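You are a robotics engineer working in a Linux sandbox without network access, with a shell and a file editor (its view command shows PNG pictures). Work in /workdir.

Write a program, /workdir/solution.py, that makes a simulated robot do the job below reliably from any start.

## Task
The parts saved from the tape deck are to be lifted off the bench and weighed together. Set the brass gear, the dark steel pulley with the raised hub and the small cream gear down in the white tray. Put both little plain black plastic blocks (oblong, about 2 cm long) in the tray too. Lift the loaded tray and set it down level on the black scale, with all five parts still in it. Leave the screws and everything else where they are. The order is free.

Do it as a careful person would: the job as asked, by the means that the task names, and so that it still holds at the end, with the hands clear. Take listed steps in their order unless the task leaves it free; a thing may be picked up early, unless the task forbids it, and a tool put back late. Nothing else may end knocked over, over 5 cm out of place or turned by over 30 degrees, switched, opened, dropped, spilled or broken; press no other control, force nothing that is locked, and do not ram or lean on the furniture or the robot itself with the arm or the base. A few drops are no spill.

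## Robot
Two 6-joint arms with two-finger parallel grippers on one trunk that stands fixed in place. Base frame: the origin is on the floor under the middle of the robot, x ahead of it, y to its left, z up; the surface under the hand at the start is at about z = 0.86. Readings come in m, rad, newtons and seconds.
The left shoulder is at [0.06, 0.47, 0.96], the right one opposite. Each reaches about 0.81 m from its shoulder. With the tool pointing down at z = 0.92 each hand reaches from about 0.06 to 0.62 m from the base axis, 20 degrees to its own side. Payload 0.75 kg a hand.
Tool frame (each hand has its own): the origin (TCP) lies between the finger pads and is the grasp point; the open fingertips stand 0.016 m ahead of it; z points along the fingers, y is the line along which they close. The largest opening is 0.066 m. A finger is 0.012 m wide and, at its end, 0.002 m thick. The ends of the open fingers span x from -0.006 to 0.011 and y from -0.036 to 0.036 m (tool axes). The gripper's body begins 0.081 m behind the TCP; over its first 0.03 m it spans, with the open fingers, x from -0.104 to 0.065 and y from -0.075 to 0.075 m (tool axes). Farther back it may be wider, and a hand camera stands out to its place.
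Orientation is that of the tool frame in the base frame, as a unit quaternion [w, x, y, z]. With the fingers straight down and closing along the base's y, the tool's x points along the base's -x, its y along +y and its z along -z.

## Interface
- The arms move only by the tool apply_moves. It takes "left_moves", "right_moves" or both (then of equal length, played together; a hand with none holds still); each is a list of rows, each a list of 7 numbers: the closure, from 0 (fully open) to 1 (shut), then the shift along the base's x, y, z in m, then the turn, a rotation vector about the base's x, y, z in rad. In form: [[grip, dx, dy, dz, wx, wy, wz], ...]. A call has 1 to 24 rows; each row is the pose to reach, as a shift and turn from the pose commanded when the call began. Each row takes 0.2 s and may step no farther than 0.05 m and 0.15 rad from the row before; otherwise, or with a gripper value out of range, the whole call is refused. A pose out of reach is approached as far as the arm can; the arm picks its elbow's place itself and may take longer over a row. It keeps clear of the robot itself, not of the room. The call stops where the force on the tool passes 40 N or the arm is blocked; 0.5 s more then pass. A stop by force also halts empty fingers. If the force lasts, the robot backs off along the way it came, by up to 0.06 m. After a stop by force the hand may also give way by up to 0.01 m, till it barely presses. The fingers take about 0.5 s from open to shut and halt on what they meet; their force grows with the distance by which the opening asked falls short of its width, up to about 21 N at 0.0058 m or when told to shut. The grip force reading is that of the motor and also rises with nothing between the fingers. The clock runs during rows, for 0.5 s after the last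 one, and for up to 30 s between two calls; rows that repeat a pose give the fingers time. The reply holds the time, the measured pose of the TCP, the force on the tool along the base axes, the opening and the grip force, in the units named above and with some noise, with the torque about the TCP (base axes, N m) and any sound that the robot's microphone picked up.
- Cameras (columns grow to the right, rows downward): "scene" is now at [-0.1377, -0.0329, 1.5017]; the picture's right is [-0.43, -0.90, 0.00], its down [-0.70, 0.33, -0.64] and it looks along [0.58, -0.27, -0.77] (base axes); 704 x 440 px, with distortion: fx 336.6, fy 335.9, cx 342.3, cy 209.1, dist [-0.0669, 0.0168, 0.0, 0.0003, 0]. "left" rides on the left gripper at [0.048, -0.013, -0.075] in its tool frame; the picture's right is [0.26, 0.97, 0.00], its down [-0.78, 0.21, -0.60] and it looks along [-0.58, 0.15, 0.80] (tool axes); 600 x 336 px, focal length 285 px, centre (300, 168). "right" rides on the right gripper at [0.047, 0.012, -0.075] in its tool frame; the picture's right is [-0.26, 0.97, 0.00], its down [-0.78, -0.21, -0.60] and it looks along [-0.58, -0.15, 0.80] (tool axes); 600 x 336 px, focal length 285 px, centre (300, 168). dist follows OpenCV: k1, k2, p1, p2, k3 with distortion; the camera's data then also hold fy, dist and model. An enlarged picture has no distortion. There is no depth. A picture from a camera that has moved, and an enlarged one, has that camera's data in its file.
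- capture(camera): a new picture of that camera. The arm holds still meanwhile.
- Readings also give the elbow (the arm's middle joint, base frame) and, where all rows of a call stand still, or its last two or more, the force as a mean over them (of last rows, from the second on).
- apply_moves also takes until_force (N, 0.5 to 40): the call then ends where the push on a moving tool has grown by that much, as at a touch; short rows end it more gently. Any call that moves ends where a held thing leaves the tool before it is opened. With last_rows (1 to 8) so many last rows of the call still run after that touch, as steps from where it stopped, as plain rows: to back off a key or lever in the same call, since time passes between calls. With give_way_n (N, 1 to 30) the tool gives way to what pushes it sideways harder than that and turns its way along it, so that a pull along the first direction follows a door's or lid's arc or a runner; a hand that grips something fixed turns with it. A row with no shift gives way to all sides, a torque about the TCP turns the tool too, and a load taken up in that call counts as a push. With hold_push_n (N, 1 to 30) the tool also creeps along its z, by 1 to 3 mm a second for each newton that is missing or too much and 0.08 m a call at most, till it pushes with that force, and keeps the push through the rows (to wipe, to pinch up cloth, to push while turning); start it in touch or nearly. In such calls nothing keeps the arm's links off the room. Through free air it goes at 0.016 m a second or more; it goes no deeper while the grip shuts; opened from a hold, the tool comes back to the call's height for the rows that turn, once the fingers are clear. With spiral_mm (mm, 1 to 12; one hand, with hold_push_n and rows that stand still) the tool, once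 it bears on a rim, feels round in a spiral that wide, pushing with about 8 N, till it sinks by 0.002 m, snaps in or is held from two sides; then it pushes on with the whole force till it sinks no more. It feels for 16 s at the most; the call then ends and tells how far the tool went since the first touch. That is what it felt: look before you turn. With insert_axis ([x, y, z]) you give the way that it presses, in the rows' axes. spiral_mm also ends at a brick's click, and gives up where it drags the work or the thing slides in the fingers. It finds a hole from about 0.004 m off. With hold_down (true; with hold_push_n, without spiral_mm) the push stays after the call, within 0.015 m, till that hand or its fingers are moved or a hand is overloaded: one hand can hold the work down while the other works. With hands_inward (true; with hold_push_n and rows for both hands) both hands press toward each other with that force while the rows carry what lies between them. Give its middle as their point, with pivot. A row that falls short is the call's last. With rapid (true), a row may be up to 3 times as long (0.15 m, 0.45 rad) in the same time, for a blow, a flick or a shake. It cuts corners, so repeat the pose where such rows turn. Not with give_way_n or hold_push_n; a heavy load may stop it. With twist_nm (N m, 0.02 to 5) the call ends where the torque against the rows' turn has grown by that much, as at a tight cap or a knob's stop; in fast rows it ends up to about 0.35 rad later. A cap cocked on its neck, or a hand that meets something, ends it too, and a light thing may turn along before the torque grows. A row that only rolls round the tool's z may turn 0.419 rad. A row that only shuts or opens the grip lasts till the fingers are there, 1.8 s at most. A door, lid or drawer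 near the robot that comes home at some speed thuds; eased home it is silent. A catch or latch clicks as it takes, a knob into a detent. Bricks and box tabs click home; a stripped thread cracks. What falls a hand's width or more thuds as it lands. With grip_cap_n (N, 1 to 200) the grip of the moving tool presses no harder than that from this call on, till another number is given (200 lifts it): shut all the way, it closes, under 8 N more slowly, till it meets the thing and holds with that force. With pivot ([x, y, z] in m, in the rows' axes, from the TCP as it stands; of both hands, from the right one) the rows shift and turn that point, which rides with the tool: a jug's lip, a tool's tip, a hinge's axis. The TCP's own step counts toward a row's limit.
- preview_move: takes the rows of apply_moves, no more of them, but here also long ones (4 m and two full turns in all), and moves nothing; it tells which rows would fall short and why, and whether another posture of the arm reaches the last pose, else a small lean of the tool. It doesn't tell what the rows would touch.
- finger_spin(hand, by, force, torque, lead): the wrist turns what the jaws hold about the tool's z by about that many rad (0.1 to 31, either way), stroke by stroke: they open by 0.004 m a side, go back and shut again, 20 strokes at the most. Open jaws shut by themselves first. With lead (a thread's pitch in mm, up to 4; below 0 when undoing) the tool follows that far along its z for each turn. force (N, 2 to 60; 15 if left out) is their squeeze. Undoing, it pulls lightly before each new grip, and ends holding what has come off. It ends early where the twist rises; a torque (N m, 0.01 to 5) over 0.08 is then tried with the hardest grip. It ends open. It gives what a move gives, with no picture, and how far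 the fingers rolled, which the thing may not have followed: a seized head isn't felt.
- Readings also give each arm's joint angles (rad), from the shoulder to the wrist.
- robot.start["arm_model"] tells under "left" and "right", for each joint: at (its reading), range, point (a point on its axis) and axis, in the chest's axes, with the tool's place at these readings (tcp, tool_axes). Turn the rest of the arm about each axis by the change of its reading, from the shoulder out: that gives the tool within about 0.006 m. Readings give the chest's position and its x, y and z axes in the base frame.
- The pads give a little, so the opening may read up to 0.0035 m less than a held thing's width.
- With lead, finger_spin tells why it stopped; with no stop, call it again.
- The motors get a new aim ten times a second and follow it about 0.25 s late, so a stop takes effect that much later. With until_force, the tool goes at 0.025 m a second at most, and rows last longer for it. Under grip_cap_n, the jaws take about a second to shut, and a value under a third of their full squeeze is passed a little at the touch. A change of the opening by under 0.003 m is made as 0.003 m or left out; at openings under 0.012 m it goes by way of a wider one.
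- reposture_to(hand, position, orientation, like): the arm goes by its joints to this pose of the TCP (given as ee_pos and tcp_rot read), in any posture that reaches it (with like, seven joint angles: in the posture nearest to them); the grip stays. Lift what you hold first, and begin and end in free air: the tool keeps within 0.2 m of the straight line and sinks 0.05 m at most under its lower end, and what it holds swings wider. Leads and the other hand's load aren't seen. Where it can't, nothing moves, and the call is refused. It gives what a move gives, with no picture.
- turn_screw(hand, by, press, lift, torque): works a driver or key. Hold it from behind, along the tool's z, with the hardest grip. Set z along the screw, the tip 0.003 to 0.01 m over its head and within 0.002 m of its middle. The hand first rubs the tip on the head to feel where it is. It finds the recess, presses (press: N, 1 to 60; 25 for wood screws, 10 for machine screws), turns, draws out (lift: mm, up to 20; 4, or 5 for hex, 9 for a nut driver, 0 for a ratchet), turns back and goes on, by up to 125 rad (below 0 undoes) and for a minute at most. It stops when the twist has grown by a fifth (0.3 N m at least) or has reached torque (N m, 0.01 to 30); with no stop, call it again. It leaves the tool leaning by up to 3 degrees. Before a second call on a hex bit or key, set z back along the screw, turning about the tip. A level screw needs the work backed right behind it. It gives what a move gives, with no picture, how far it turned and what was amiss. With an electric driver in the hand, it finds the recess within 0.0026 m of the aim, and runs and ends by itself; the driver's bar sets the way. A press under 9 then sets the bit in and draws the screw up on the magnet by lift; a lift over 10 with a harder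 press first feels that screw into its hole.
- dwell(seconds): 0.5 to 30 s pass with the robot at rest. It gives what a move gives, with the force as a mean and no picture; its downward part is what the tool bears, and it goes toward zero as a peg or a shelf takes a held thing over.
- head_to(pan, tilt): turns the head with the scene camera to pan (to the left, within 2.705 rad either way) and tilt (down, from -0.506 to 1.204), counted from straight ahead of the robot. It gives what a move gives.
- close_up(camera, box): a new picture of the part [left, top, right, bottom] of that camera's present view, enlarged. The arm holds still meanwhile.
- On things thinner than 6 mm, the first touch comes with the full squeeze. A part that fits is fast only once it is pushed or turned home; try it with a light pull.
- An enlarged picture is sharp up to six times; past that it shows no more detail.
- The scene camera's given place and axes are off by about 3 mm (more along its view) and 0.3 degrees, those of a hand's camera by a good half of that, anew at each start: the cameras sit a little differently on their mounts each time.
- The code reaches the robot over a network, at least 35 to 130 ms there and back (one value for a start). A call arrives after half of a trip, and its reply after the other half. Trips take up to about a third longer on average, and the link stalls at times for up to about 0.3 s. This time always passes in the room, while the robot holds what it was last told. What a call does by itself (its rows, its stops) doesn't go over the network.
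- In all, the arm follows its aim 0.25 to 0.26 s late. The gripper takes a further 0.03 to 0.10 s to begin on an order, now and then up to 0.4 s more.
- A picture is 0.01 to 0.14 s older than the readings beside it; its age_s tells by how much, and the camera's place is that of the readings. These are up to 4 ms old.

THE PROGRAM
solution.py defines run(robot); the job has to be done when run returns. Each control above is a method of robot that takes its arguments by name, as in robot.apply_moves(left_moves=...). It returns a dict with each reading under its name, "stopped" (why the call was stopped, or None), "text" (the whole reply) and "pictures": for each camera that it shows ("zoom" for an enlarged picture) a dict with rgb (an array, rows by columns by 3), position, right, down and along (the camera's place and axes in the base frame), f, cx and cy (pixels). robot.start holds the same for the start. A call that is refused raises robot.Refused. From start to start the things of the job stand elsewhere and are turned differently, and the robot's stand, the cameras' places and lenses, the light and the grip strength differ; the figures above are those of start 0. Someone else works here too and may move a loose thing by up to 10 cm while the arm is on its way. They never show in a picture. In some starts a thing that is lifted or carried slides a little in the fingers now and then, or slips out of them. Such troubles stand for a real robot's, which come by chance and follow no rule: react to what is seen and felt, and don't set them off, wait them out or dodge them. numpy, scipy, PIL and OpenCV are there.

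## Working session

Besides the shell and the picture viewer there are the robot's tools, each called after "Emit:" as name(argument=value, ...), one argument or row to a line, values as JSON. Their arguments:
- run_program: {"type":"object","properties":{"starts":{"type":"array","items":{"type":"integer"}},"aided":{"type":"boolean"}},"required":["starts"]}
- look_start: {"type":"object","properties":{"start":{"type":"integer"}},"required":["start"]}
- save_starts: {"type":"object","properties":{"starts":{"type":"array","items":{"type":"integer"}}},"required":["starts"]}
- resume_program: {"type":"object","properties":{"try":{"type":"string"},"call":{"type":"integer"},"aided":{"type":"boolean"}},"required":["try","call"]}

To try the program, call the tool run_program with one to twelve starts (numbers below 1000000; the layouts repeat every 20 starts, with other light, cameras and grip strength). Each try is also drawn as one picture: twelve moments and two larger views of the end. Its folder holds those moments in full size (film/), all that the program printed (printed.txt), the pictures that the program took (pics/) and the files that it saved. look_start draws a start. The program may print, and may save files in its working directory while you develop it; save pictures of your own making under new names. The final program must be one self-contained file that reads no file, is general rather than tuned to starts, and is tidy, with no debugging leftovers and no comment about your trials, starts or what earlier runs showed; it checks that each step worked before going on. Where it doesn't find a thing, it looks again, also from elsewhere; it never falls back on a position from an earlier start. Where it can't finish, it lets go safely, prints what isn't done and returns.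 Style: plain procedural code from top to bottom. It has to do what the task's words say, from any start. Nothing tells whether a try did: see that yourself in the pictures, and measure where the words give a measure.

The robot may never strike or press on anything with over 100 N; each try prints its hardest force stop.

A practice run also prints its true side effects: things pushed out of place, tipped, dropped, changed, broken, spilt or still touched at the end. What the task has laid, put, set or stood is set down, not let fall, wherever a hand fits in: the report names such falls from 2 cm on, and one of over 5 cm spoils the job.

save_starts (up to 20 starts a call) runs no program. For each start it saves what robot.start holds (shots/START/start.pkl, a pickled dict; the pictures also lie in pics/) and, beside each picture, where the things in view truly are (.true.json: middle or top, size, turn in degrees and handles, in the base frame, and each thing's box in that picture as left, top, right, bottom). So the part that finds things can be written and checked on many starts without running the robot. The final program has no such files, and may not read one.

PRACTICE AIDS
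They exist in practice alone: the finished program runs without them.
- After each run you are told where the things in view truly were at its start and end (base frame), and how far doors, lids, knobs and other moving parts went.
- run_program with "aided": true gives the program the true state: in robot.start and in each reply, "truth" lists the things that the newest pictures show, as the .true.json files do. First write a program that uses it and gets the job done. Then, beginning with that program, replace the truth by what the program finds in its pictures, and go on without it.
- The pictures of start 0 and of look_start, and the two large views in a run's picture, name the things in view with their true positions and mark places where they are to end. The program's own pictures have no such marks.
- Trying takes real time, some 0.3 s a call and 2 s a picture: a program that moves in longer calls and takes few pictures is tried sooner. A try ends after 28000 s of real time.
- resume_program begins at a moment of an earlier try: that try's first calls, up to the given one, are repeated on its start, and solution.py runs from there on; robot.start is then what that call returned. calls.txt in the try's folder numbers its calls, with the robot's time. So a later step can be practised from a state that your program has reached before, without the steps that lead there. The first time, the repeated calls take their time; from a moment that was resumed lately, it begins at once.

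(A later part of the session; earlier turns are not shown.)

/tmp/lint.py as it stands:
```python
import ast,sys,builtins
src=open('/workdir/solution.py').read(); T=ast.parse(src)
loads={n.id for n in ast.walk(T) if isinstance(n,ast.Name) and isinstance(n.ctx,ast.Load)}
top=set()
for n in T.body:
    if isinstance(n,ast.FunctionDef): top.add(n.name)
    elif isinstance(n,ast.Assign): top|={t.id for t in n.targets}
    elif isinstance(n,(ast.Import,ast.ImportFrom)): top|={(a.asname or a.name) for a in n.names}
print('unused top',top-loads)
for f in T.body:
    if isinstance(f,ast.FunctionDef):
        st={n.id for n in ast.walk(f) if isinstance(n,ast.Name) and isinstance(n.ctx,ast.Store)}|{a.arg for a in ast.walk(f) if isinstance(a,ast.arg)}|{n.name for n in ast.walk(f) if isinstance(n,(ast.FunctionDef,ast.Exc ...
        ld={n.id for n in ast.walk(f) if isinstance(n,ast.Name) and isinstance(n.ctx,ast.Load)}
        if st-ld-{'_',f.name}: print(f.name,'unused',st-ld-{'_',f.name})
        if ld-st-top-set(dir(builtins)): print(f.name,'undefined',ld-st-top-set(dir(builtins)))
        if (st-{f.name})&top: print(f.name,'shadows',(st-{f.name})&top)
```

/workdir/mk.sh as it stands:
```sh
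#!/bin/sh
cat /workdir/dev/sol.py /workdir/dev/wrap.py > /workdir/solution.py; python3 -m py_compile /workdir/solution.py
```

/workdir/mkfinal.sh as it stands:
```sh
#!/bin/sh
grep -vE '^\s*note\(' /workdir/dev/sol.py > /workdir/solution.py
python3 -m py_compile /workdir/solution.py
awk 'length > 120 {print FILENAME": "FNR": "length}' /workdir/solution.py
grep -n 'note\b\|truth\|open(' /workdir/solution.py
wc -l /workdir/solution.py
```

View /tmp/t.png

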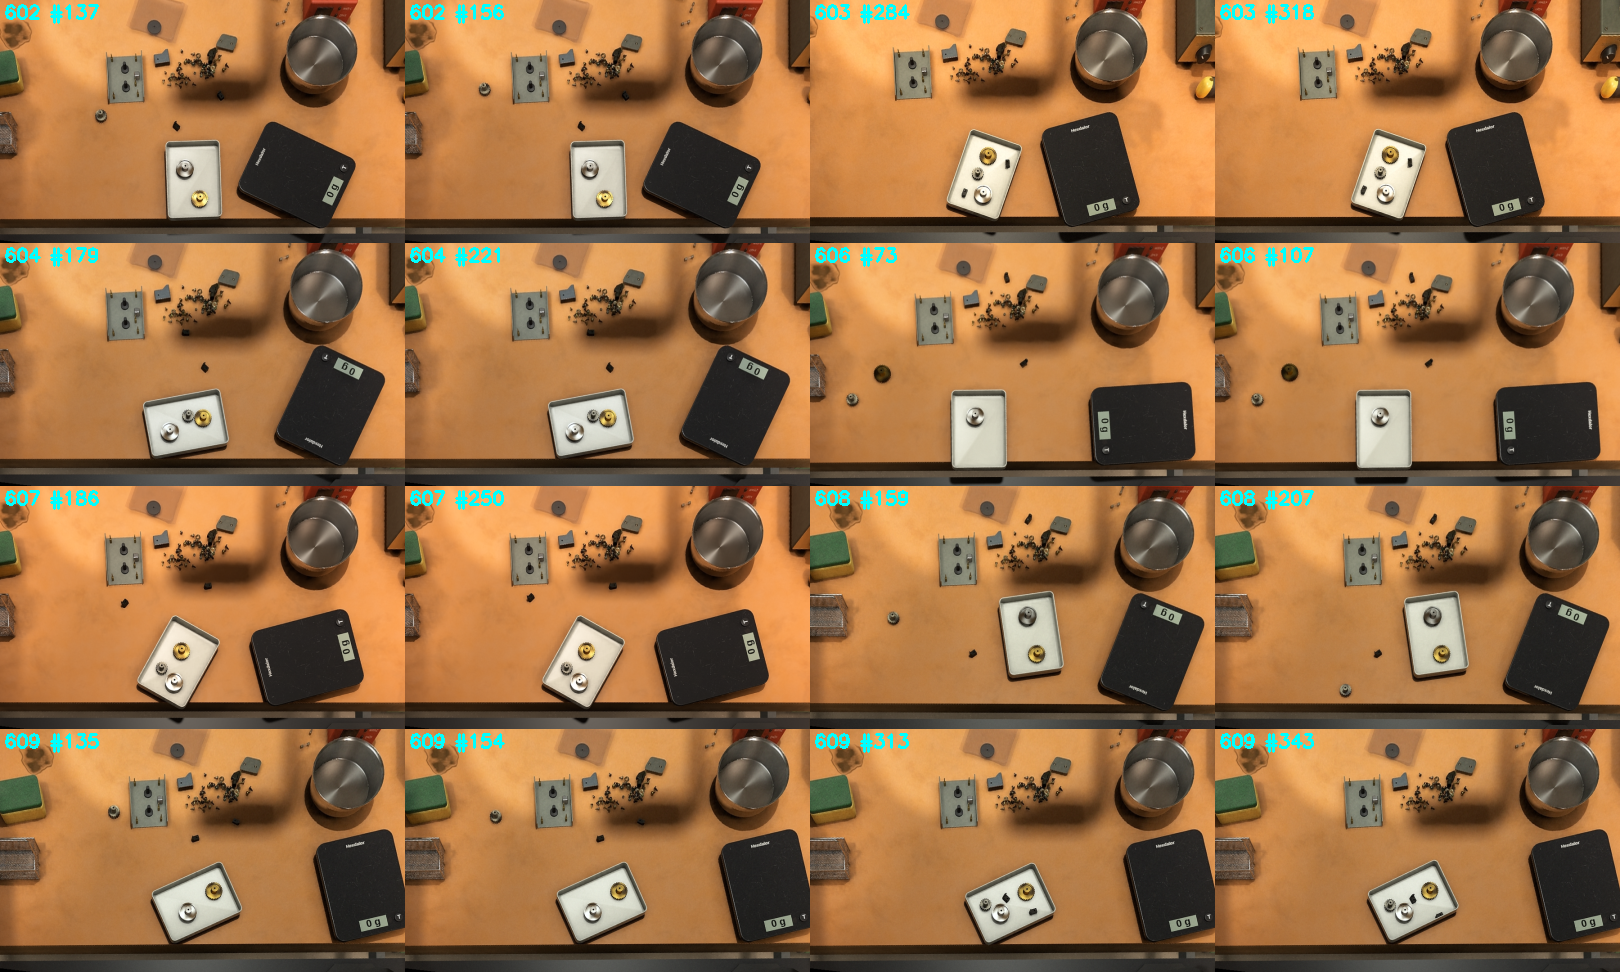

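```bash
cd /workdir; cp solution.py dev/final_022.py; ./mk.sh; tail -3 solution.py
```

```text
    try: _run(_Spy(robot))
    except Exception: print(_tb.format_exc()[-900:])
    _pk.dump((robot.start, _LOG), open('log.pkl', 'wb'))
```

Emit:
run_program(
  starts=[603,609,607,604],
)

```text
start 603: the program ran to its end; ended at 328 s after 313 calls; force stops 0; side effects: none; picture: runs/023_start603/film.png
truly, at the start (base frame, m): brass gear middle [0.225, 0.084, 0.866], turned 123.0 degrees; drip tray top [0.285, -0.058, 0.863], turned -19.0 degrees; drive pulley middle [0.331, 0.113, 0.867], turned 126.0 degrees; nylon pinion middle [0.409, 0.097, 0.866], turned -120.0 degrees; catch block middle [0.445, -0.055, 0.864], turned 106.0 degrees; drip tray middle [0.285, -0.058, 0.868], turned -19.0 degrees; catch block middle [0.413, 0.177, 0.864], turned 161.0 degrees; parts scale middle [0.294, -0.288, 0.869], turned -75.0 degrees; stripped tape transport middle [0.515, 0.1, 0.868], turned -87.0 degrees; parts scale tare button middle [0.225, -0.363, 0.879], slid to -0.0 (shut 0.0, open 0.002); channel bracket middle [0.559, 0.019, 0.864], turned -81.0 degrees; wire basket middle [0.38, 0.4, 0.894], turned -90.0 degrees; 4.5 x 6 mm washer screw middle [0.547, -0.067, 0.866], turned -127.0 degrees; 5 x 6 mm washer screw middle [0.553, -0.058, 0.865], turned -167.0 degrees; universal joint middle [0.556, -0.091, 0.867], turned 86.0 degrees; joint yoke middle [0.569, -0.097, 0.867], turned to 2.2 degrees (shut -40.0, open 40.0)
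truly, at the end (base frame, m): brass gear middle [0.33, -0.321, 0.888], turned 88.0 degrees; drip tray top [0.308, -0.284, 0.881], turned -75.0 degrees; drive pulley middle [0.293, -0.247, 0.889], turned 72.0 degrees; nylon pinion middle [0.312, -0.285, 0.888], turned -178.0 degrees; catch block middle [0.337, -0.236, 0.886], turned 100.0 degrees; drip tray middle [0.308, -0.284, 0.886], turned -75.0 degrees; catch block middle [0.288, -0.335, 0.886], turned 117.0 degrees; parts scale middle [0.294, -0.288, 0.869], turned -75.0 degrees; wire basket middle [0.38, 0.4, 0.894], turned -90.0 degrees; parts scale tare button middle [0.225, -0.363, 0.879], slid to -0.0 (shut 0.0, open 0.002); felt oil applicator middle [0.28, -0.66, 0.886], turned -90.0 degrees; bath start key middle [0.498, 0.565, 0.901], slid to -0.0 (shut 0.0, open 0.002); flat screwdriver middle [0.475, -0.63, 0.875], turned -87.0 degrees; tin of oiled felt middle [0.38, -0.705, 0.866], turned -90.0 degrees; input selector middle [0.525, -0.52, 0.891], turned to -55.0 degrees (shut -55.0, open 55.0); volume knob middle [0.525, -0.585, 0.891], turned to -135.0 degrees (shut -135.0, open 135.0)
truly, parts that move: parts scale tare button slides from 0 (shut) to 2 (open) mm: -0 at the start, -0 to -0 on the way, -0 at the end; joint yoke turns from -40 (shut) to 40 (open) degrees: 2.2 at the start, 2.2 to 2.2 on the way, 2.2 at the end; bath lid turns from 0 (shut) to 100 (open) degrees: -0 at the start, -0 to -0 on the way, -0 at the end; input selector turns from -55 (shut) to 55 (open) degrees: -55 at the start, -55 to -55 on the way, -55 at the end; volume knob turns from -135 (shut) to 135 (open) degrees: -135 at the start, -135 to -135 on the way, -135 at the end; bath start key slides from 0 (shut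) to 2 (open) mm: -0 at the start, -0 to -0 on the way, -0 at the end; bath timer turns from -45 (shut) to 45 (open) degrees: 0 at the start, 0 to 0 on the way, 0 at the end; inner nylon roller turns from 0 (shut) to 360 (open) degrees: -0 at the start, -0 to -0 on the way, -0 at the end
The tray stands on the scale with all five parts in it.

start 609: the program ran to its end; ended at 328 s after 310 calls; force stops 0; side effects: none; picture: runs/023_start609/film.png
truly, at the start (base frame, m): brass gear middle [0.381, 0.116, 0.866], turned -43.0 degrees; drip tray top [0.286, -0.104, 0.863], turned -66.0 degrees; drive pulley middle [0.233, 0.078, 0.867], turned -66.0 degrees; nylon pinion middle [0.495, 0.077, 0.866], turned 151.0 degrees; catch block middle [0.434, -0.104, 0.864], turned 108.0 degrees; drip tray middle [0.286, -0.104, 0.868], turned -66.0 degrees; catch block middle [0.471, -0.196, 0.864], turned -117.0 degrees; parts scale middle [0.317, -0.47, 0.869], turned -77.0 degrees; stripped tape transport middle [0.515, 0.0, 0.868], turned -87.0 degrees; wire basket middle [0.38, 0.3, 0.894], turned -90.0 degrees; sponge middle [0.51, 0.28, 0.876]; channel bracket middle [0.559, -0.081, 0.864], turned -81.0 degrees; 4.5 x 6 mm washer screw middle [0.547, -0.167, 0.866], turned -127.0 degrees; universal joint middle [0.556, -0.191, 0.867], turned 86.0 degrees; joint yoke middle [0.569, -0.197, 0.867], turned to 2.2 degrees (shut -40.0, open 40.0); parts scale tare button middle [0.245, -0.543, 0.879], slid to -0.0 (shut 0.0, open 0.002)
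truly, at the end (base frame, m): brass gear middle [0.36, -0.504, 0.888], turned -56.0 degrees; drip tray top [0.332, -0.464, 0.881], turned -77.0 degrees; drive pulley middle [0.323, -0.439, 0.889], turned -87.0 degrees; nylon pinion middle [0.357, -0.417, 0.888], turned 100.0 degrees; catch block middle [0.312, -0.509, 0.886], turned 95.0 degrees; drip tray middle [0.332, -0.464, 0.886], turned -77.0 degrees; catch block middle [0.356, -0.458, 0.886], turned 35.0 degrees; parts scale middle [0.317, -0.47, 0.869], turned -77.0 degrees; parts scale tare button middle [0.245, -0.543, 0.879], slid to -0.0 (shut 0.0, open 0.002); jug of deionised water middle [0.34, 0.72, 0.994], turned 0.0 degrees; bath start key middle [0.498, 0.465, 0.901], slid to -0.0 (shut 0.0, open 0.002); bath timer middle [0.492, 0.56, 0.895], turned to 0.0 degrees (shut -45.0, open 45.0); wire basket middle [0.38, 0.3, 0.894], turned -90.0 degrees; bath lid middle [0.568, 0.51, 0.992], turned to -0.0 degrees (shut 0.0, open 100.0); felt oil applicator middle [0.28, -0.76, 0.886], turned -90.0 degrees; input selector middle [0.525, -0.62, 0.891], turned to -55.0 degrees (shut -55.0, open 55.0)
truly, parts that move: joint yoke turns from -40 (shut) to 40 (open) degrees: 2.2 at the start, 2.2 to 2.2 on the way, 2.2 at the end; parts scale tare button slides from 0 (shut) to 2 (open) mm: -0 at the start, -0 to -0 on the way, -0 at the end; bath start key slides from 0 (shut) to 2 (open) mm: -0 at the start, -0 to -0 on the way, -0 at the end; bath lid turns from 0 (shut) to 100 (open) degrees: -0 at the start, -0 to -0 on the way, -0 at the end; input selector turns from -55 (shut) to 55 (open) degrees: -55 at the start, -55 to -55 on the way, -55 at the end; bath timer turns from -45 (shut) to 45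 (open) degrees: 0 at the start, 0 to 0 on the way, 0 at the end; volume knob turns from -135 (shut) to 135 (open) degrees: -135 at the start, -135 to -135 on the way, -135 at the end; test key slides from 0 (shut) to 2 (open) mm: -0 at the start, -0 to -0 on the way, -0 at the end
The tray stands on the scale with all five parts in it.

start 607: the program ran to its end; ended at 348 s after 348 calls; force stops 0; side effects: none; picture: runs/023_start607/film.png
truly, at the start (base frame, m): brass gear middle [0.261, 0.229, 0.866], turned 52.0 degrees; drip tray top [0.279, -0.071, 0.863], turned 151.0 degrees; drive pulley middle [0.337, 0.224, 0.867], turned -36.0 degrees; nylon pinion middle [0.427, -0.011, 0.866], turned 171.0 degrees; catch block middle [0.458, -0.136, 0.864], turned 102.0 degrees; drip tray middle [0.279, -0.071, 0.868], turned 151.0 degrees; catch block middle [0.419, 0.05, 0.864], turned 141.0 degrees; parts scale middle [0.29, -0.352, 0.869], turned 15.0 degrees; push rivet middle [0.524, -0.144, 0.863], turned -37.0 degrees; 3 x 10 mm flange screw middle [0.535, -0.173, 0.863], turned 41.0 degrees; thin panel nut middle [0.539, -0.148, 0.861], turned -72.0 degrees; 3 x 8 mm tapping screw middle [0.544, -0.18, 0.862], turned -37.0 degrees; 3.5 x 8 mm mushroom head screw middle [0.549, -0.153, 0.863], turned -58.0 degrees; parts scale tare button middle [0.365, -0.421, 0.879], slid to -0.0 (shut 0.0, open 0.002); 4.5 x 6 mm washer screw middle [0.547, -0.117, 0.866], turned -127.0 degrees; universal joint middle [0.556, -0.141, 0.867], turned 86.0 degrees
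truly, at the end (base frame, m): brass gear middle [0.306, -0.317, 0.888], turned 79.0 degrees; drip tray top [0.282, -0.334, 0.881], turned -166.0 degrees; drive pulley middle [0.246, -0.352, 0.889], turned -8.0 degrees; nylon pinion middle [0.247, -0.311, 0.888], turned -153.0 degrees; catch block middle [0.335, -0.289, 0.886], turned 127.0 degrees; drip tray middle [0.282, -0.334, 0.886], turned -166.0 degrees; catch block middle [0.339, -0.353, 0.886], turned -41.0 degrees; parts scale middle [0.29, -0.352, 0.869], turned 15.0 degrees; parts scale tare button middle [0.365, -0.421, 0.879], slid to -0.0 (shut 0.0, open 0.002); wire basket middle [0.38, 0.35, 0.894], turned -90.0 degrees; felt oil applicator middle [0.28, -0.71, 0.886], turned -90.0 degrees; bath start key middle [0.498, 0.515, 0.901], slid to -0.0 (shut 0.0, open 0.002); bath timer middle [0.492, 0.61, 0.895], turned to 0.0 degrees (shut -45.0, open 45.0); bath lid middle [0.568, 0.56, 0.992], turned to -0.0 degrees (shut 0.0, open 100.0); input selector middle [0.525, -0.57, 0.891], turned to -55.0 degrees (shut -55.0, open 55.0); flat screwdriver middle [0.475, -0.68, 0.875], turned -87.0 degrees
truly, parts that move: parts scale tare button slides from 0 (shut) to 2 (open) mm: -0 at the start, -0 to -0 on the way, -0 at the end; bath start key slides from 0 (shut) to 2 (open) mm: -0 at the start, -0 to -0 on the way, -0 at the end; bath timer turns from -45 (shut) to 45 (open) degrees: 0 at the start, 0 to 0 on the way, 0 at the end; bath lid turns from 0 (shut) to 100 (open) degrees: -0 at the start, -0 to -0 on the way, -0 at the end; input selector turns from -55 (shut) to 55 (open) degrees: -55 at the start, -55 to -55 on the way, -55 at the end; volume knob turns from -135 (shut) to 135 (open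) degrees: -135 at the start, -135 to -135 on the way, -135 at the end; joint yoke turns from -40 (shut) to 40 (open) degrees: 2.2 at the start, 2.2 to 2.2 on the way, 2.2 at the end
The tray stands on the scale with all five parts in it.

start 604: the program ran to its end; ended at 323 s after 316 calls; force stops 0; side effects: none; picture: runs/023_start604/film.png
truly, at the start (base frame, m): brass gear middle [0.358, 0.17, 0.866], turned 148.0 degrees; drip tray top [0.265, -0.084, 0.863], turned -80.0 degrees; drive pulley middle [0.274, 0.163, 0.867], turned -151.0 degrees; nylon pinion middle [0.4, 0.229, 0.866], turned 155.0 degrees; catch block middle [0.476, -0.083, 0.864], turned 91.0 degrees; drip tray middle [0.265, -0.084, 0.868], turned -80.0 degrees; catch block middle [0.399, -0.125, 0.864], turned 47.0 degrees; parts scale middle [0.306, -0.395, 0.869], turned 65.0 degrees; wire basket middle [0.38, 0.35, 0.894], turned -90.0 degrees; 4.5 x 6 mm washer screw middle [0.547, -0.117, 0.866], turned -127.0 degrees; stripped tape transport middle [0.515, 0.05, 0.868], turned -87.0 degrees; 5 x 6 mm washer screw middle [0.553, -0.108, 0.865], turned -167.0 degrees; universal joint middle [0.556, -0.141, 0.867], turned 86.0 degrees; channel bracket middle [0.559, -0.031, 0.864], turned -81.0 degrees; joint yoke middle [0.569, -0.147, 0.867], turned to 2.2 degrees (shut -40.0, open 40.0); sponge middle [0.51, 0.33, 0.876]
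truly, at the end (base frame, m): brass gear middle [0.284, -0.439, 0.888], turned 74.0 degrees; drip tray top [0.299, -0.395, 0.881], turned -116.0 degrees; drive pulley middle [0.307, -0.36, 0.889], turned 157.0 degrees; nylon pinion middle [0.284, -0.403, 0.888], turned 54.0 degrees; catch block middle [0.246, -0.426, 0.886], turned 72.0 degrees; drip tray middle [0.299, -0.395, 0.886], turned -116.0 degrees; catch block middle [0.352, -0.376, 0.886], turned -105.0 degrees; parts scale middle [0.306, -0.395, 0.869], turned 65.0 degrees; parts scale tare button middle [0.407, -0.382, 0.879], slid to -0.0 (shut 0.0, open 0.002); wire basket middle [0.38, 0.35, 0.894], turned -90.0 degrees; felt oil applicator middle [0.28, -0.71, 0.886], turned -90.0 degrees; bath start key middle [0.498, 0.515, 0.901], slid to -0.0 (shut 0.0, open 0.002); jug of deionised water middle [0.34, 0.77, 0.994], turned 0.0 degrees; bath timer middle [0.492, 0.61, 0.895], turned to 0.0 degrees (shut -45.0, open 45.0); input selector middle [0.525, -0.57, 0.891], turned to -55.0 degrees (shut -55.0, open 55.0); bath lid middle [0.568, 0.56, 0.992], turned to -0.0 degrees (shut 0.0, open 100.0)
truly, parts that move: joint yoke turns from -40 (shut) to 40 (open) degrees: 2.2 at the start, 2.2 to 2.2 on the way, 2.2 at the end; bath start key slides from 0 (shut) to 2 (open) mm: -0 at the start, -0 to -0 on the way, -0 at the end; bath timer turns from -45 (shut) to 45 (open) degrees: 0 at the start, 0 to 0 on the way, 0 at the end; bath lid turns from 0 (shut) to 100 (open) degrees: -0 at the start, -0 to -0 on the way, -0 at the end; input selector turns from -55 (shut) to 55 (open) degrees: -55 at the start, -55 to -55 on the way, -55 at the end; parts scale tare button slides from 0 (shut)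 to 2 (open) mm: -0 at the start, -0 to -0 on the way, -0 at the end; volume knob turns from -135 (shut) to 135 (open) degrees: -135 at the start, -135 to -135 on the way, -135 at the end
The tray stands on the scale with all five parts in it.
```

```bash
cd /workdir; for s in 603 609 607 604; do echo == $s; grep -v "in tray\|survey\| plan \| tray \[" runs/023_start$s/notes.txt | grep -n "STOPPED\|transfer\|weigh" | cut -c1-150; done; for s in 603 609; do echo; grep -n "" runs/022_start$s/calls.txt | cut -d: -f2 | awk -v s=$s '(s==603 && $1>=251 && $1<=276)||(s==609 && $1>=278 && $1<=300){printf "%s:%.1f ", $1, $2-p} {p=$2}'; done
```

```text
== 603
2:[19] transfer left [ 0.332  0.114  0.86  -0.918  0.     0.   ] [ 0.244 -0.054  0.864 -0.884  0.     0.   ]
8:[62] transfer left [ 0.224  0.085  0.86  -1.169  0.2    0.   ] [ 0.325 -0.063  0.864 -0.759  0.2    0.   ]
14:[106] transfer left [ 0.409  0.098  0.86  -0.067  0.2    0.   ] [ 0.285 -0.058  0.864 -0.119  0.2    0.   ]
21:[158] transfer right [ 0.445 -0.055  0.86   0.205  0.2    0.   ] [ 0.259 -0.011  0.864  1.162  0.2    0.   ]
29:[218] transfer left [ 0.412  0.178  0.86  -1.838  0.35   0.   ] [ 0.311 -0.104  0.864 -1.509  0.35  -0.   ]
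35:[266] weigh 1.252 right [ 0.304 -0.002  0.864  2.807  0.     0.   ] [ 0.362 -0.267  0.882  1.839  0.     0.   ]
== 609
2:[18] transfer right [0.236 0.076 0.86  1.259 0.2   0.   ] [ 0.268 -0.082  0.864  1.08   0.2    0.   ]
9:[71] transfer left [ 0.383  0.115  0.86  -0.833  0.5    0.   ] [ 0.313 -0.138  0.864 -0.826  0.5    0.   ]
15:[116] transfer left [ 0.496  0.076  0.86  -1.485  0.2    0.   ] [ 0.296 -0.057  0.864 -2.199  0.2   -0.   ]
21:[166] transfer right [ 0.436 -0.104  0.86   0.33   0.     0.   ] [ 0.272 -0.156  0.864  0.276  0.    -0.   ]
27:[210] transfer right [ 0.473 -0.195  0.86  -0.393  0.     0.   ] [ 0.305 -0.1    0.864  2.385  0.     0.   ]
33:[264] weigh 1.055 right [ 0.339 -0.087  0.864  2.002  0.     0.   ] [ 0.391 -0.449  0.882  1.802  0.     0.   ]
== 607
2:[18] transfer left [ 0.339  0.228  0.86  -0.715  0.     0.   ] [ 0.239 -0.057  0.864 -0.892  0.     0.   ]
8:[64] transfer left [ 0.262  0.232  0.86  -0.867  0.2    0.   ] [ 0.31  -0.075  0.864 -1.141  0.2    0.   ]
15:[116] transfer right [ 0.428 -0.008  0.86   0.899  0.2    0.   ] [ 0.265 -0.03   0.864  0.784  0.2   -0.   ]
21:[162] transfer left [ 0.418  0.053  0.86  -0.393  0.5    0.   ] [ 0.31  -0.116  0.864 -1.518  0.5   -0.   ]
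26:[192] transfer left [ 0.415  0.084  0.86  -0.598  0.5    0.   ] [ 0.31  -0.116  0.864 -1.518  0.5   -0.   ]
34:[255] transfer right [ 0.456 -0.132  0.86   0.205  0.     0.   ] [ 0.346 -0.075  0.864 -0.105  0.    -0.   ]
40:[301] weigh 1.049 right [ 0.309 -0.016  0.864 -0.486  0.     0.   ] [ 0.27  -0.274  0.882  0.254  0.     0.   ]
== 604
2:[18] transfer left [ 0.278  0.166  0.86  -0.949  0.     0.   ] [ 0.251 -0.046  0.864 -1.216  0.     0.   ]
8:[61] transfer left [ 0.362  0.173  0.86  -0.527  0.35   0.   ] [ 0.283 -0.122  0.864 -1.21   0.35   0.   ]
16:[123] transfer left [ 0.404  0.232  0.86  -0.106  0.2    0.   ] [ 0.26  -0.096  0.864 -1.231  0.2    0.   ]
23:[176] transfer right [ 0.402 -0.125  0.86   2.276  0.     0.   ] [ 0.3   -0.037  0.864  0.364  0.    -0.   ]
29:[226] transfer right [ 0.48  -0.083  0.86  -0.     0.2    0.   ] [ 0.246 -0.143  0.864  0.353  0.2   -0.   ]
35:[272] weigh 0.5763 right [ 0.331 -0.079  0.864  1.752  0.     0.   ] [ 0.352 -0.418  0.882  1.122  0.     0.   ]

251:0.6 252:5.4 253:3.2 254:1.0 255:1.2 256:0.1 257:1.3 258:1.0 259:1.0 260:0.8 261:0.7 262:1.0 263:0.8 264:0.8 265:1.2 266:1.6 267:1.8 268:1.0 269:1.1 270:1.8 271:1.0 272:1.0 273:3.0 274:3.2 275:0.1 276:0.1 
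278:0.5 279:6.5 280:1.0 281:1.2 282:0.1 283:1.4 284:0.9 285:1.0 286:0.8 287:0.8 288:1.0 289:0.8 290:0.8 291:1.1 292:1.7 293:0.9 294:1.0 295:1.2 296:1.8 297:1.0 298:4.2 299:0.1 300:0.1 
```

```bash
cd /workdir; cat > solution.py <<'E'
def run(robot):
    s = robot.start
    print({k: s[k] for k in s if k in ("t", "stopped", "right_ee_pos", "right_finger_gap", "right_gripper_force", "right_contact_force")})
    robot.capture(camera="right")
E
```

```text
(no output)
```

Emit:
resume_program(
  try="022_start609",
  call=294,
)

```text
start 609: the program ran to its end; ended at 321 s after 1 calls; force stops 0; side effects: none; picture: runs/024_start609/film.png
truly, at the start (base frame, m): brass gear middle [0.381, 0.116, 0.866], turned -43.0 degrees; drip tray top [0.286, -0.104, 0.863], turned -66.0 degrees; drive pulley middle [0.233, 0.078, 0.867], turned -66.0 degrees; nylon pinion middle [0.495, 0.077, 0.866], turned 151.0 degrees; catch block middle [0.434, -0.104, 0.864], turned 108.0 degrees; drip tray middle [0.286, -0.104, 0.868], turned -66.0 degrees; catch block middle [0.471, -0.196, 0.864], turned -117.0 degrees; parts scale middle [0.317, -0.47, 0.869], turned -77.0 degrees; stripped tape transport middle [0.515, 0.0, 0.868], turned -87.0 degrees; wire basket middle [0.38, 0.3, 0.894], turned -90.0 degrees; sponge middle [0.51, 0.28, 0.876]; channel bracket middle [0.559, -0.081, 0.864], turned -81.0 degrees; 4.5 x 6 mm washer screw middle [0.547, -0.167, 0.866], turned -127.0 degrees; universal joint middle [0.556, -0.191, 0.867], turned 86.0 degrees; joint yoke middle [0.569, -0.197, 0.867], turned to 2.2 degrees (shut -40.0, open 40.0); parts scale tare button middle [0.245, -0.543, 0.879], slid to -0.0 (shut 0.0, open 0.002)
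truly, at the end (base frame, m): brass gear middle [0.315, -0.146, 0.87], turned -44.0 degrees; drip tray top [0.289, -0.108, 0.863], turned -65.0 degrees; drive pulley middle [0.266, -0.09, 0.871], turned -75.0 degrees; nylon pinion middle [0.283, -0.058, 0.87], turned 61.0 degrees; catch block middle [0.259, -0.167, 0.868], turned 115.0 degrees; drip tray middle [0.289, -0.108, 0.868], turned -65.0 degrees; catch block middle [0.297, -0.109, 0.868], turned 28.0 degrees; parts scale middle [0.317, -0.47, 0.869], turned -77.0 degrees; stripped tape transport middle [0.515, 0.0, 0.868], turned -87.0 degrees; channel bracket middle [0.559, -0.081, 0.864], turned -81.0 degrees; jug of deionised water middle [0.34, 0.72, 0.994], turned 0.0 degrees; roller bracket middle [0.594, -0.228, 0.865], turned -90.0 degrees; clutch disc middle [0.631, -0.065, 0.863], turned -88.0 degrees; bath start key middle [0.498, 0.465, 0.901], slid to -0.0 (shut 0.0, open 0.002); bath timer middle [0.492, 0.56, 0.895], turned to 0.0 degrees (shut -45.0, open 45.0); wire basket middle [0.38, 0.3, 0.894], turned -90.0 degrees
truly, parts that move: joint yoke turns from -40 (shut) to 40 (open) degrees: 2.2 at the start, 2.2 to 2.2 on the way, 2.2 at the end; parts scale tare button slides from 0 (shut) to 2 (open) mm: -0 at the start, -0 to -0 on the way, -0 at the end; bath start key slides from 0 (shut) to 2 (open) mm: -0 at the start, -0 to -0 on the way, -0 at the end; bath lid turns from 0 (shut) to 100 (open) degrees: -0 at the start, -0 to -0 on the way, -0 at the end; input selector turns from -55 (shut) to 55 (open) degrees: -55 at the start, -55 to -55 on the way, -55 at the end; dryer start key slides from 0 (shut) to 2 (open) mm: -0 at the start, -0 to -0 on the way, -0 at the end;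 bath timer turns from -45 (shut) to 45 (open) degrees: 0 at the start, 0 to 0 on the way, 0 at the end
{'stopped': None, 't': 321.0, 'right_ee_pos': [0.34, -0.0831, 0.9201], 'right_contact_force': [-0.4, -0.2, -8.6], 'right_finger_gap': 0.0, 'right_gripper_force': 26.5}
```

Emit:
resume_program(
  try="022_start603",
  call=269,
)

```text
start 603: the program ran to its end; ended at 289 s after 1 calls; force stops 0; side effects: none; picture: runs/025_start603/film.png
truly, at the start (base frame, m): brass gear middle [0.225, 0.084, 0.866], turned 123.0 degrees; drip tray top [0.285, -0.058, 0.863], turned -19.0 degrees; drive pulley middle [0.331, 0.113, 0.867], turned 126.0 degrees; nylon pinion middle [0.409, 0.097, 0.866], turned -120.0 degrees; catch block middle [0.445, -0.055, 0.864], turned 106.0 degrees; drip tray middle [0.285, -0.058, 0.868], turned -19.0 degrees; catch block middle [0.413, 0.177, 0.864], turned 161.0 degrees; parts scale middle [0.294, -0.288, 0.869], turned -75.0 degrees; stripped tape transport middle [0.515, 0.1, 0.868], turned -87.0 degrees; parts scale tare button middle [0.225, -0.363, 0.879], slid to -0.0 (shut 0.0, open 0.002); channel bracket middle [0.559, 0.019, 0.864], turned -81.0 degrees; wire basket middle [0.38, 0.4, 0.894], turned -90.0 degrees; 4.5 x 6 mm washer screw middle [0.547, -0.067, 0.866], turned -127.0 degrees; 5 x 6 mm washer screw middle [0.553, -0.058, 0.865], turned -167.0 degrees; universal joint middle [0.556, -0.091, 0.867], turned 86.0 degrees; joint yoke middle [0.569, -0.097, 0.867], turned to 2.2 degrees (shut -40.0, open 40.0)
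truly, at the end (base frame, m): brass gear middle [0.333, -0.06, 0.87], turned 147.0 degrees; drip tray top [0.286, -0.056, 0.863], turned -19.0 degrees; drive pulley middle [0.247, -0.05, 0.871], turned 128.0 degrees; nylon pinion middle [0.293, -0.038, 0.87], turned -120.0 degrees; catch block middle [0.256, -0.001, 0.868], turned 157.0 degrees; drip tray middle [0.286, -0.056, 0.868], turned -19.0 degrees; catch block middle [0.316, -0.103, 0.868], turned -176.0 degrees; parts scale middle [0.294, -0.288, 0.869], turned -75.0 degrees; stripped tape transport middle [0.515, 0.1, 0.868], turned -87.0 degrees; channel bracket middle [0.559, 0.019, 0.864], turned -81.0 degrees; wire basket middle [0.38, 0.4, 0.894], turned -90.0 degrees; bath start key middle [0.498, 0.565, 0.901], slid to -0.0 (shut 0.0, open 0.002); clutch disc middle [0.631, 0.035, 0.863], turned -88.0 degrees; sponge middle [0.51, 0.38, 0.876]; bath lid middle [0.568, 0.61, 0.992], turned to -0.0 degrees (shut 0.0, open 100.0); bath timer middle [0.492, 0.66, 0.895], turned to 0.0 degrees (shut -45.0, open 45.0)
truly, parts that move: parts scale tare button slides from 0 (shut) to 2 (open) mm: -0 at the start, -0 to -0 on the way, -0 at the end; joint yoke turns from -40 (shut) to 40 (open) degrees: 2.2 at the start, 2.2 to 2.2 on the way, 2.2 at the end; bath lid turns from 0 (shut) to 100 (open) degrees: -0 at the start, -0 to -0 on the way, -0 at the end; input selector turns from -55 (shut) to 55 (open) degrees: -55 at the start, -55 to -55 on the way, -55 at the end; volume knob turns from -135 (shut) to 135 (open) degrees: -135 at the start, -135 to -135 on the way, -135 at the end; bath start key slides from 0 (shut) to 2 (open) mm: -0 at the start, -0 to -0 on the way, -0 at the end; bath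 timer turns from -45 (shut) to 45 (open) degrees: 0 at the start, 0 to 0 on the way, 0 at the end
{'stopped': None, 't': 288.9, 'right_ee_pos': [0.3099, -0.0096, 0.9235], 'right_contact_force': [-9.6, -18.2, -4.5], 'right_finger_gap': 0.018, 'right_gripper_force': 0.0}
```

Emit:
resume_program(
  try="022_start603",
  call=267,
)

```text
start 603: the program ran to its end; ended at 287 s after 1 calls; force stops 0; side effects: none; picture: runs/026_start603/film.png
truly, at the start (base frame, m): brass gear middle [0.225, 0.084, 0.866], turned 123.0 degrees; drip tray top [0.285, -0.058, 0.863], turned -19.0 degrees; drive pulley middle [0.331, 0.113, 0.867], turned 126.0 degrees; nylon pinion middle [0.409, 0.097, 0.866], turned -120.0 degrees; catch block middle [0.445, -0.055, 0.864], turned 106.0 degrees; drip tray middle [0.285, -0.058, 0.868], turned -19.0 degrees; catch block middle [0.413, 0.177, 0.864], turned 161.0 degrees; parts scale middle [0.294, -0.288, 0.869], turned -75.0 degrees; stripped tape transport middle [0.515, 0.1, 0.868], turned -87.0 degrees; parts scale tare button middle [0.225, -0.363, 0.879], slid to -0.0 (shut 0.0, open 0.002); channel bracket middle [0.559, 0.019, 0.864], turned -81.0 degrees; wire basket middle [0.38, 0.4, 0.894], turned -90.0 degrees; 4.5 x 6 mm washer screw middle [0.547, -0.067, 0.866], turned -127.0 degrees; 5 x 6 mm washer screw middle [0.553, -0.058, 0.865], turned -167.0 degrees; universal joint middle [0.556, -0.091, 0.867], turned 86.0 degrees; joint yoke middle [0.569, -0.097, 0.867], turned to 2.2 degrees (shut -40.0, open 40.0)
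truly, at the end (base frame, m): brass gear middle [0.333, -0.06, 0.87], turned 147.0 degrees; drip tray top [0.286, -0.056, 0.863], turned -19.0 degrees; drive pulley middle [0.247, -0.05, 0.871], turned 128.0 degrees; nylon pinion middle [0.293, -0.038, 0.87], turned -120.0 degrees; catch block middle [0.256, -0.001, 0.868], turned 157.0 degrees; drip tray middle [0.286, -0.056, 0.868], turned -19.0 degrees; catch block middle [0.316, -0.103, 0.868], turned -176.0 degrees; parts scale middle [0.294, -0.288, 0.869], turned -75.0 degrees; stripped tape transport middle [0.515, 0.1, 0.868], turned -87.0 degrees; channel bracket middle [0.559, 0.019, 0.864], turned -81.0 degrees; wire basket middle [0.38, 0.4, 0.894], turned -90.0 degrees; bath start key middle [0.498, 0.565, 0.901], slid to -0.0 (shut 0.0, open 0.002); roller bracket middle [0.594, -0.128, 0.865], turned -90.0 degrees; clutch disc middle [0.631, 0.035, 0.863], turned -88.0 degrees; sponge middle [0.51, 0.38, 0.876]; sealed polythene bag middle [0.649, 0.028, 0.869]
truly, parts that move: parts scale tare button slides from 0 (shut) to 2 (open) mm: -0 at the start, -0 to -0 on the way, -0 at the end; joint yoke turns from -40 (shut) to 40 (open) degrees: 2.2 at the start, 2.2 to 2.2 on the way, 2.2 at the end; bath lid turns from 0 (shut) to 100 (open) degrees: -0 at the start, -0 to -0 on the way, -0 at the end; input selector turns from -55 (shut) to 55 (open) degrees: -55 at the start, -55 to -55 on the way, -55 at the end; volume knob turns from -135 (shut) to 135 (open) degrees: -135 at the start, -135 to -135 on the way, -135 at the end; bath start key slides from 0 (shut) to 2 (open) mm: -0 at the start, -0 to -0 on the way, -0 at the end
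{'stopped': 'stopped in row 2 (right hand): the held thing left the tool; the commanded pose is now the measured one', 't': 286.8, 'right_ee_pos': [0.3114, -0.0072, 0.9008], 'right_contact_force': [1.4, 2.9, 1.5], 'right_finger_gap': 0.0, 'right_gripper_force': 23.2}
```

Emit:
resume_program(
  try="022_start609",
  call=293,
)

```text
start 609: the program ran to its end; ended at 320 s after 1 calls; force stops 0; side effects: drip tray is still touched; picture: runs/027_start609/film.png
truly, at the start (base frame, m): brass gear middle [0.381, 0.116, 0.866], turned -43.0 degrees; drip tray top [0.286, -0.104, 0.863], turned -66.0 degrees; drive pulley middle [0.233, 0.078, 0.867], turned -66.0 degrees; nylon pinion middle [0.495, 0.077, 0.866], turned 151.0 degrees; catch block middle [0.434, -0.104, 0.864], turned 108.0 degrees; drip tray middle [0.286, -0.104, 0.868], turned -66.0 degrees; catch block middle [0.471, -0.196, 0.864], turned -117.0 degrees; parts scale middle [0.317, -0.47, 0.869], turned -77.0 degrees; stripped tape transport middle [0.515, 0.0, 0.868], turned -87.0 degrees; wire basket middle [0.38, 0.3, 0.894], turned -90.0 degrees; sponge middle [0.51, 0.28, 0.876]; channel bracket middle [0.559, -0.081, 0.864], turned -81.0 degrees; 4.5 x 6 mm washer screw middle [0.547, -0.167, 0.866], turned -127.0 degrees; universal joint middle [0.556, -0.191, 0.867], turned 86.0 degrees; joint yoke middle [0.569, -0.197, 0.867], turned to 2.2 degrees (shut -40.0, open 40.0); parts scale tare button middle [0.245, -0.543, 0.879], slid to -0.0 (shut 0.0, open 0.002)
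truly, at the end (base frame, m): brass gear middle [0.314, -0.146, 0.886], turned -45.0 degrees; drip tray top [0.286, -0.109, 0.879], turned -65.0 degrees; drive pulley middle [0.266, -0.089, 0.887], turned -75.0 degrees; nylon pinion middle [0.286, -0.056, 0.889], turned 62.0 degrees; catch block middle [0.271, -0.16, 0.881], turned 107.0 degrees; drip tray middle [0.285, -0.109, 0.884], turned -65.0 degrees; catch block middle [0.301, -0.101, 0.885], turned 45.0 degrees; parts scale middle [0.317, -0.47, 0.869], turned -77.0 degrees; stripped tape transport middle [0.515, 0.0, 0.868], turned -87.0 degrees; channel bracket middle [0.559, -0.081, 0.864], turned -81.0 degrees; jug of deionised water middle [0.34, 0.72, 0.994], turned 0.0 degrees; clutch disc middle [0.631, -0.065, 0.863], turned -88.0 degrees; roller bracket middle [0.594, -0.228, 0.865], turned -90.0 degrees; bath start key middle [0.498, 0.465, 0.901], slid to -0.0 (shut 0.0, open 0.002); bath timer middle [0.492, 0.56, 0.895], turned to 0.0 degrees (shut -45.0, open 45.0); sealed polythene bag middle [0.649, -0.072, 0.869]
truly, parts that move: joint yoke turns from -40 (shut) to 40 (open) degrees: 2.2 at the start, 2.2 to 2.2 on the way, 2.2 at the end; parts scale tare button slides from 0 (shut) to 2 (open) mm: -0 at the start, -0 to -0 on the way, -0 at the end; bath start key slides from 0 (shut) to 2 (open) mm: -0 at the start, -0 to -0 on the way, -0 at the end; bath lid turns from 0 (shut) to 100 (open) degrees: -0 at the start, -0 to -0 on the way, -0 at the end; input selector turns from -55 (shut) to 55 (open) degrees: -55 at the start, -55 to -55 on the way, -55 at the end; dryer start key slides from 0 (shut) to 2 (open) mm: -0 at the start, -0 to -0 on the way, -0 at the end; bath timer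 turns from -45 (shut) to 45 (open) degrees: 0 at the start, 0 to 0 on the way, 0 at the end
{'stopped': None, 't': 320.0, 'right_ee_pos': [0.3417, -0.0815, 0.8981], 'right_contact_force': [3.9, 6.2, -7.2], 'right_finger_gap': 0.002, 'right_gripper_force': 33.3}
```

```bash
cd /workdir; ./mkfinal.sh; python3 /tmp/lint.py; cmp solution.py dev/final_022.py && cmp solution.py runs/022_start600/solution.py && echo "same as the file of run 022"; tail -14 solution.py; ls runs | tail -8
```

```text
1123 /workdir/solution.py
unused top {'run'}
same as the file of run 022


def run(robot):
    job = {"robot": robot, "now": robot.start, "model": robot.start["arm_model"],
           "known": dict.fromkeys(WANTED, 0), "fetched": [], "failed": [], "weighed": False,
           "gap": {hand: WIDEST for hand in SHOULDER}, "looks_left": {hand: 3 for hand in SHOULDER},
           "offsets": {hand: np.zeros(6) for hand in SHOULDER}, "mount": {hand: np.zeros(3) for hand in SHOULDER}}
    try:
        undone = work(job)
    except robot.Refused as refusal:
        undone = ["the robot refused a call (%s)" % refusal]
        for hand in SHOULDER:
            set_down(job, hand)
    print("Not done: " + "; ".join(undone) if undone else "The tray stands on the scale with all five parts in it.")
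023_start603
023_start604
023_start607
023_start609
024_start609
025_start603
026_start603
027_start609
```

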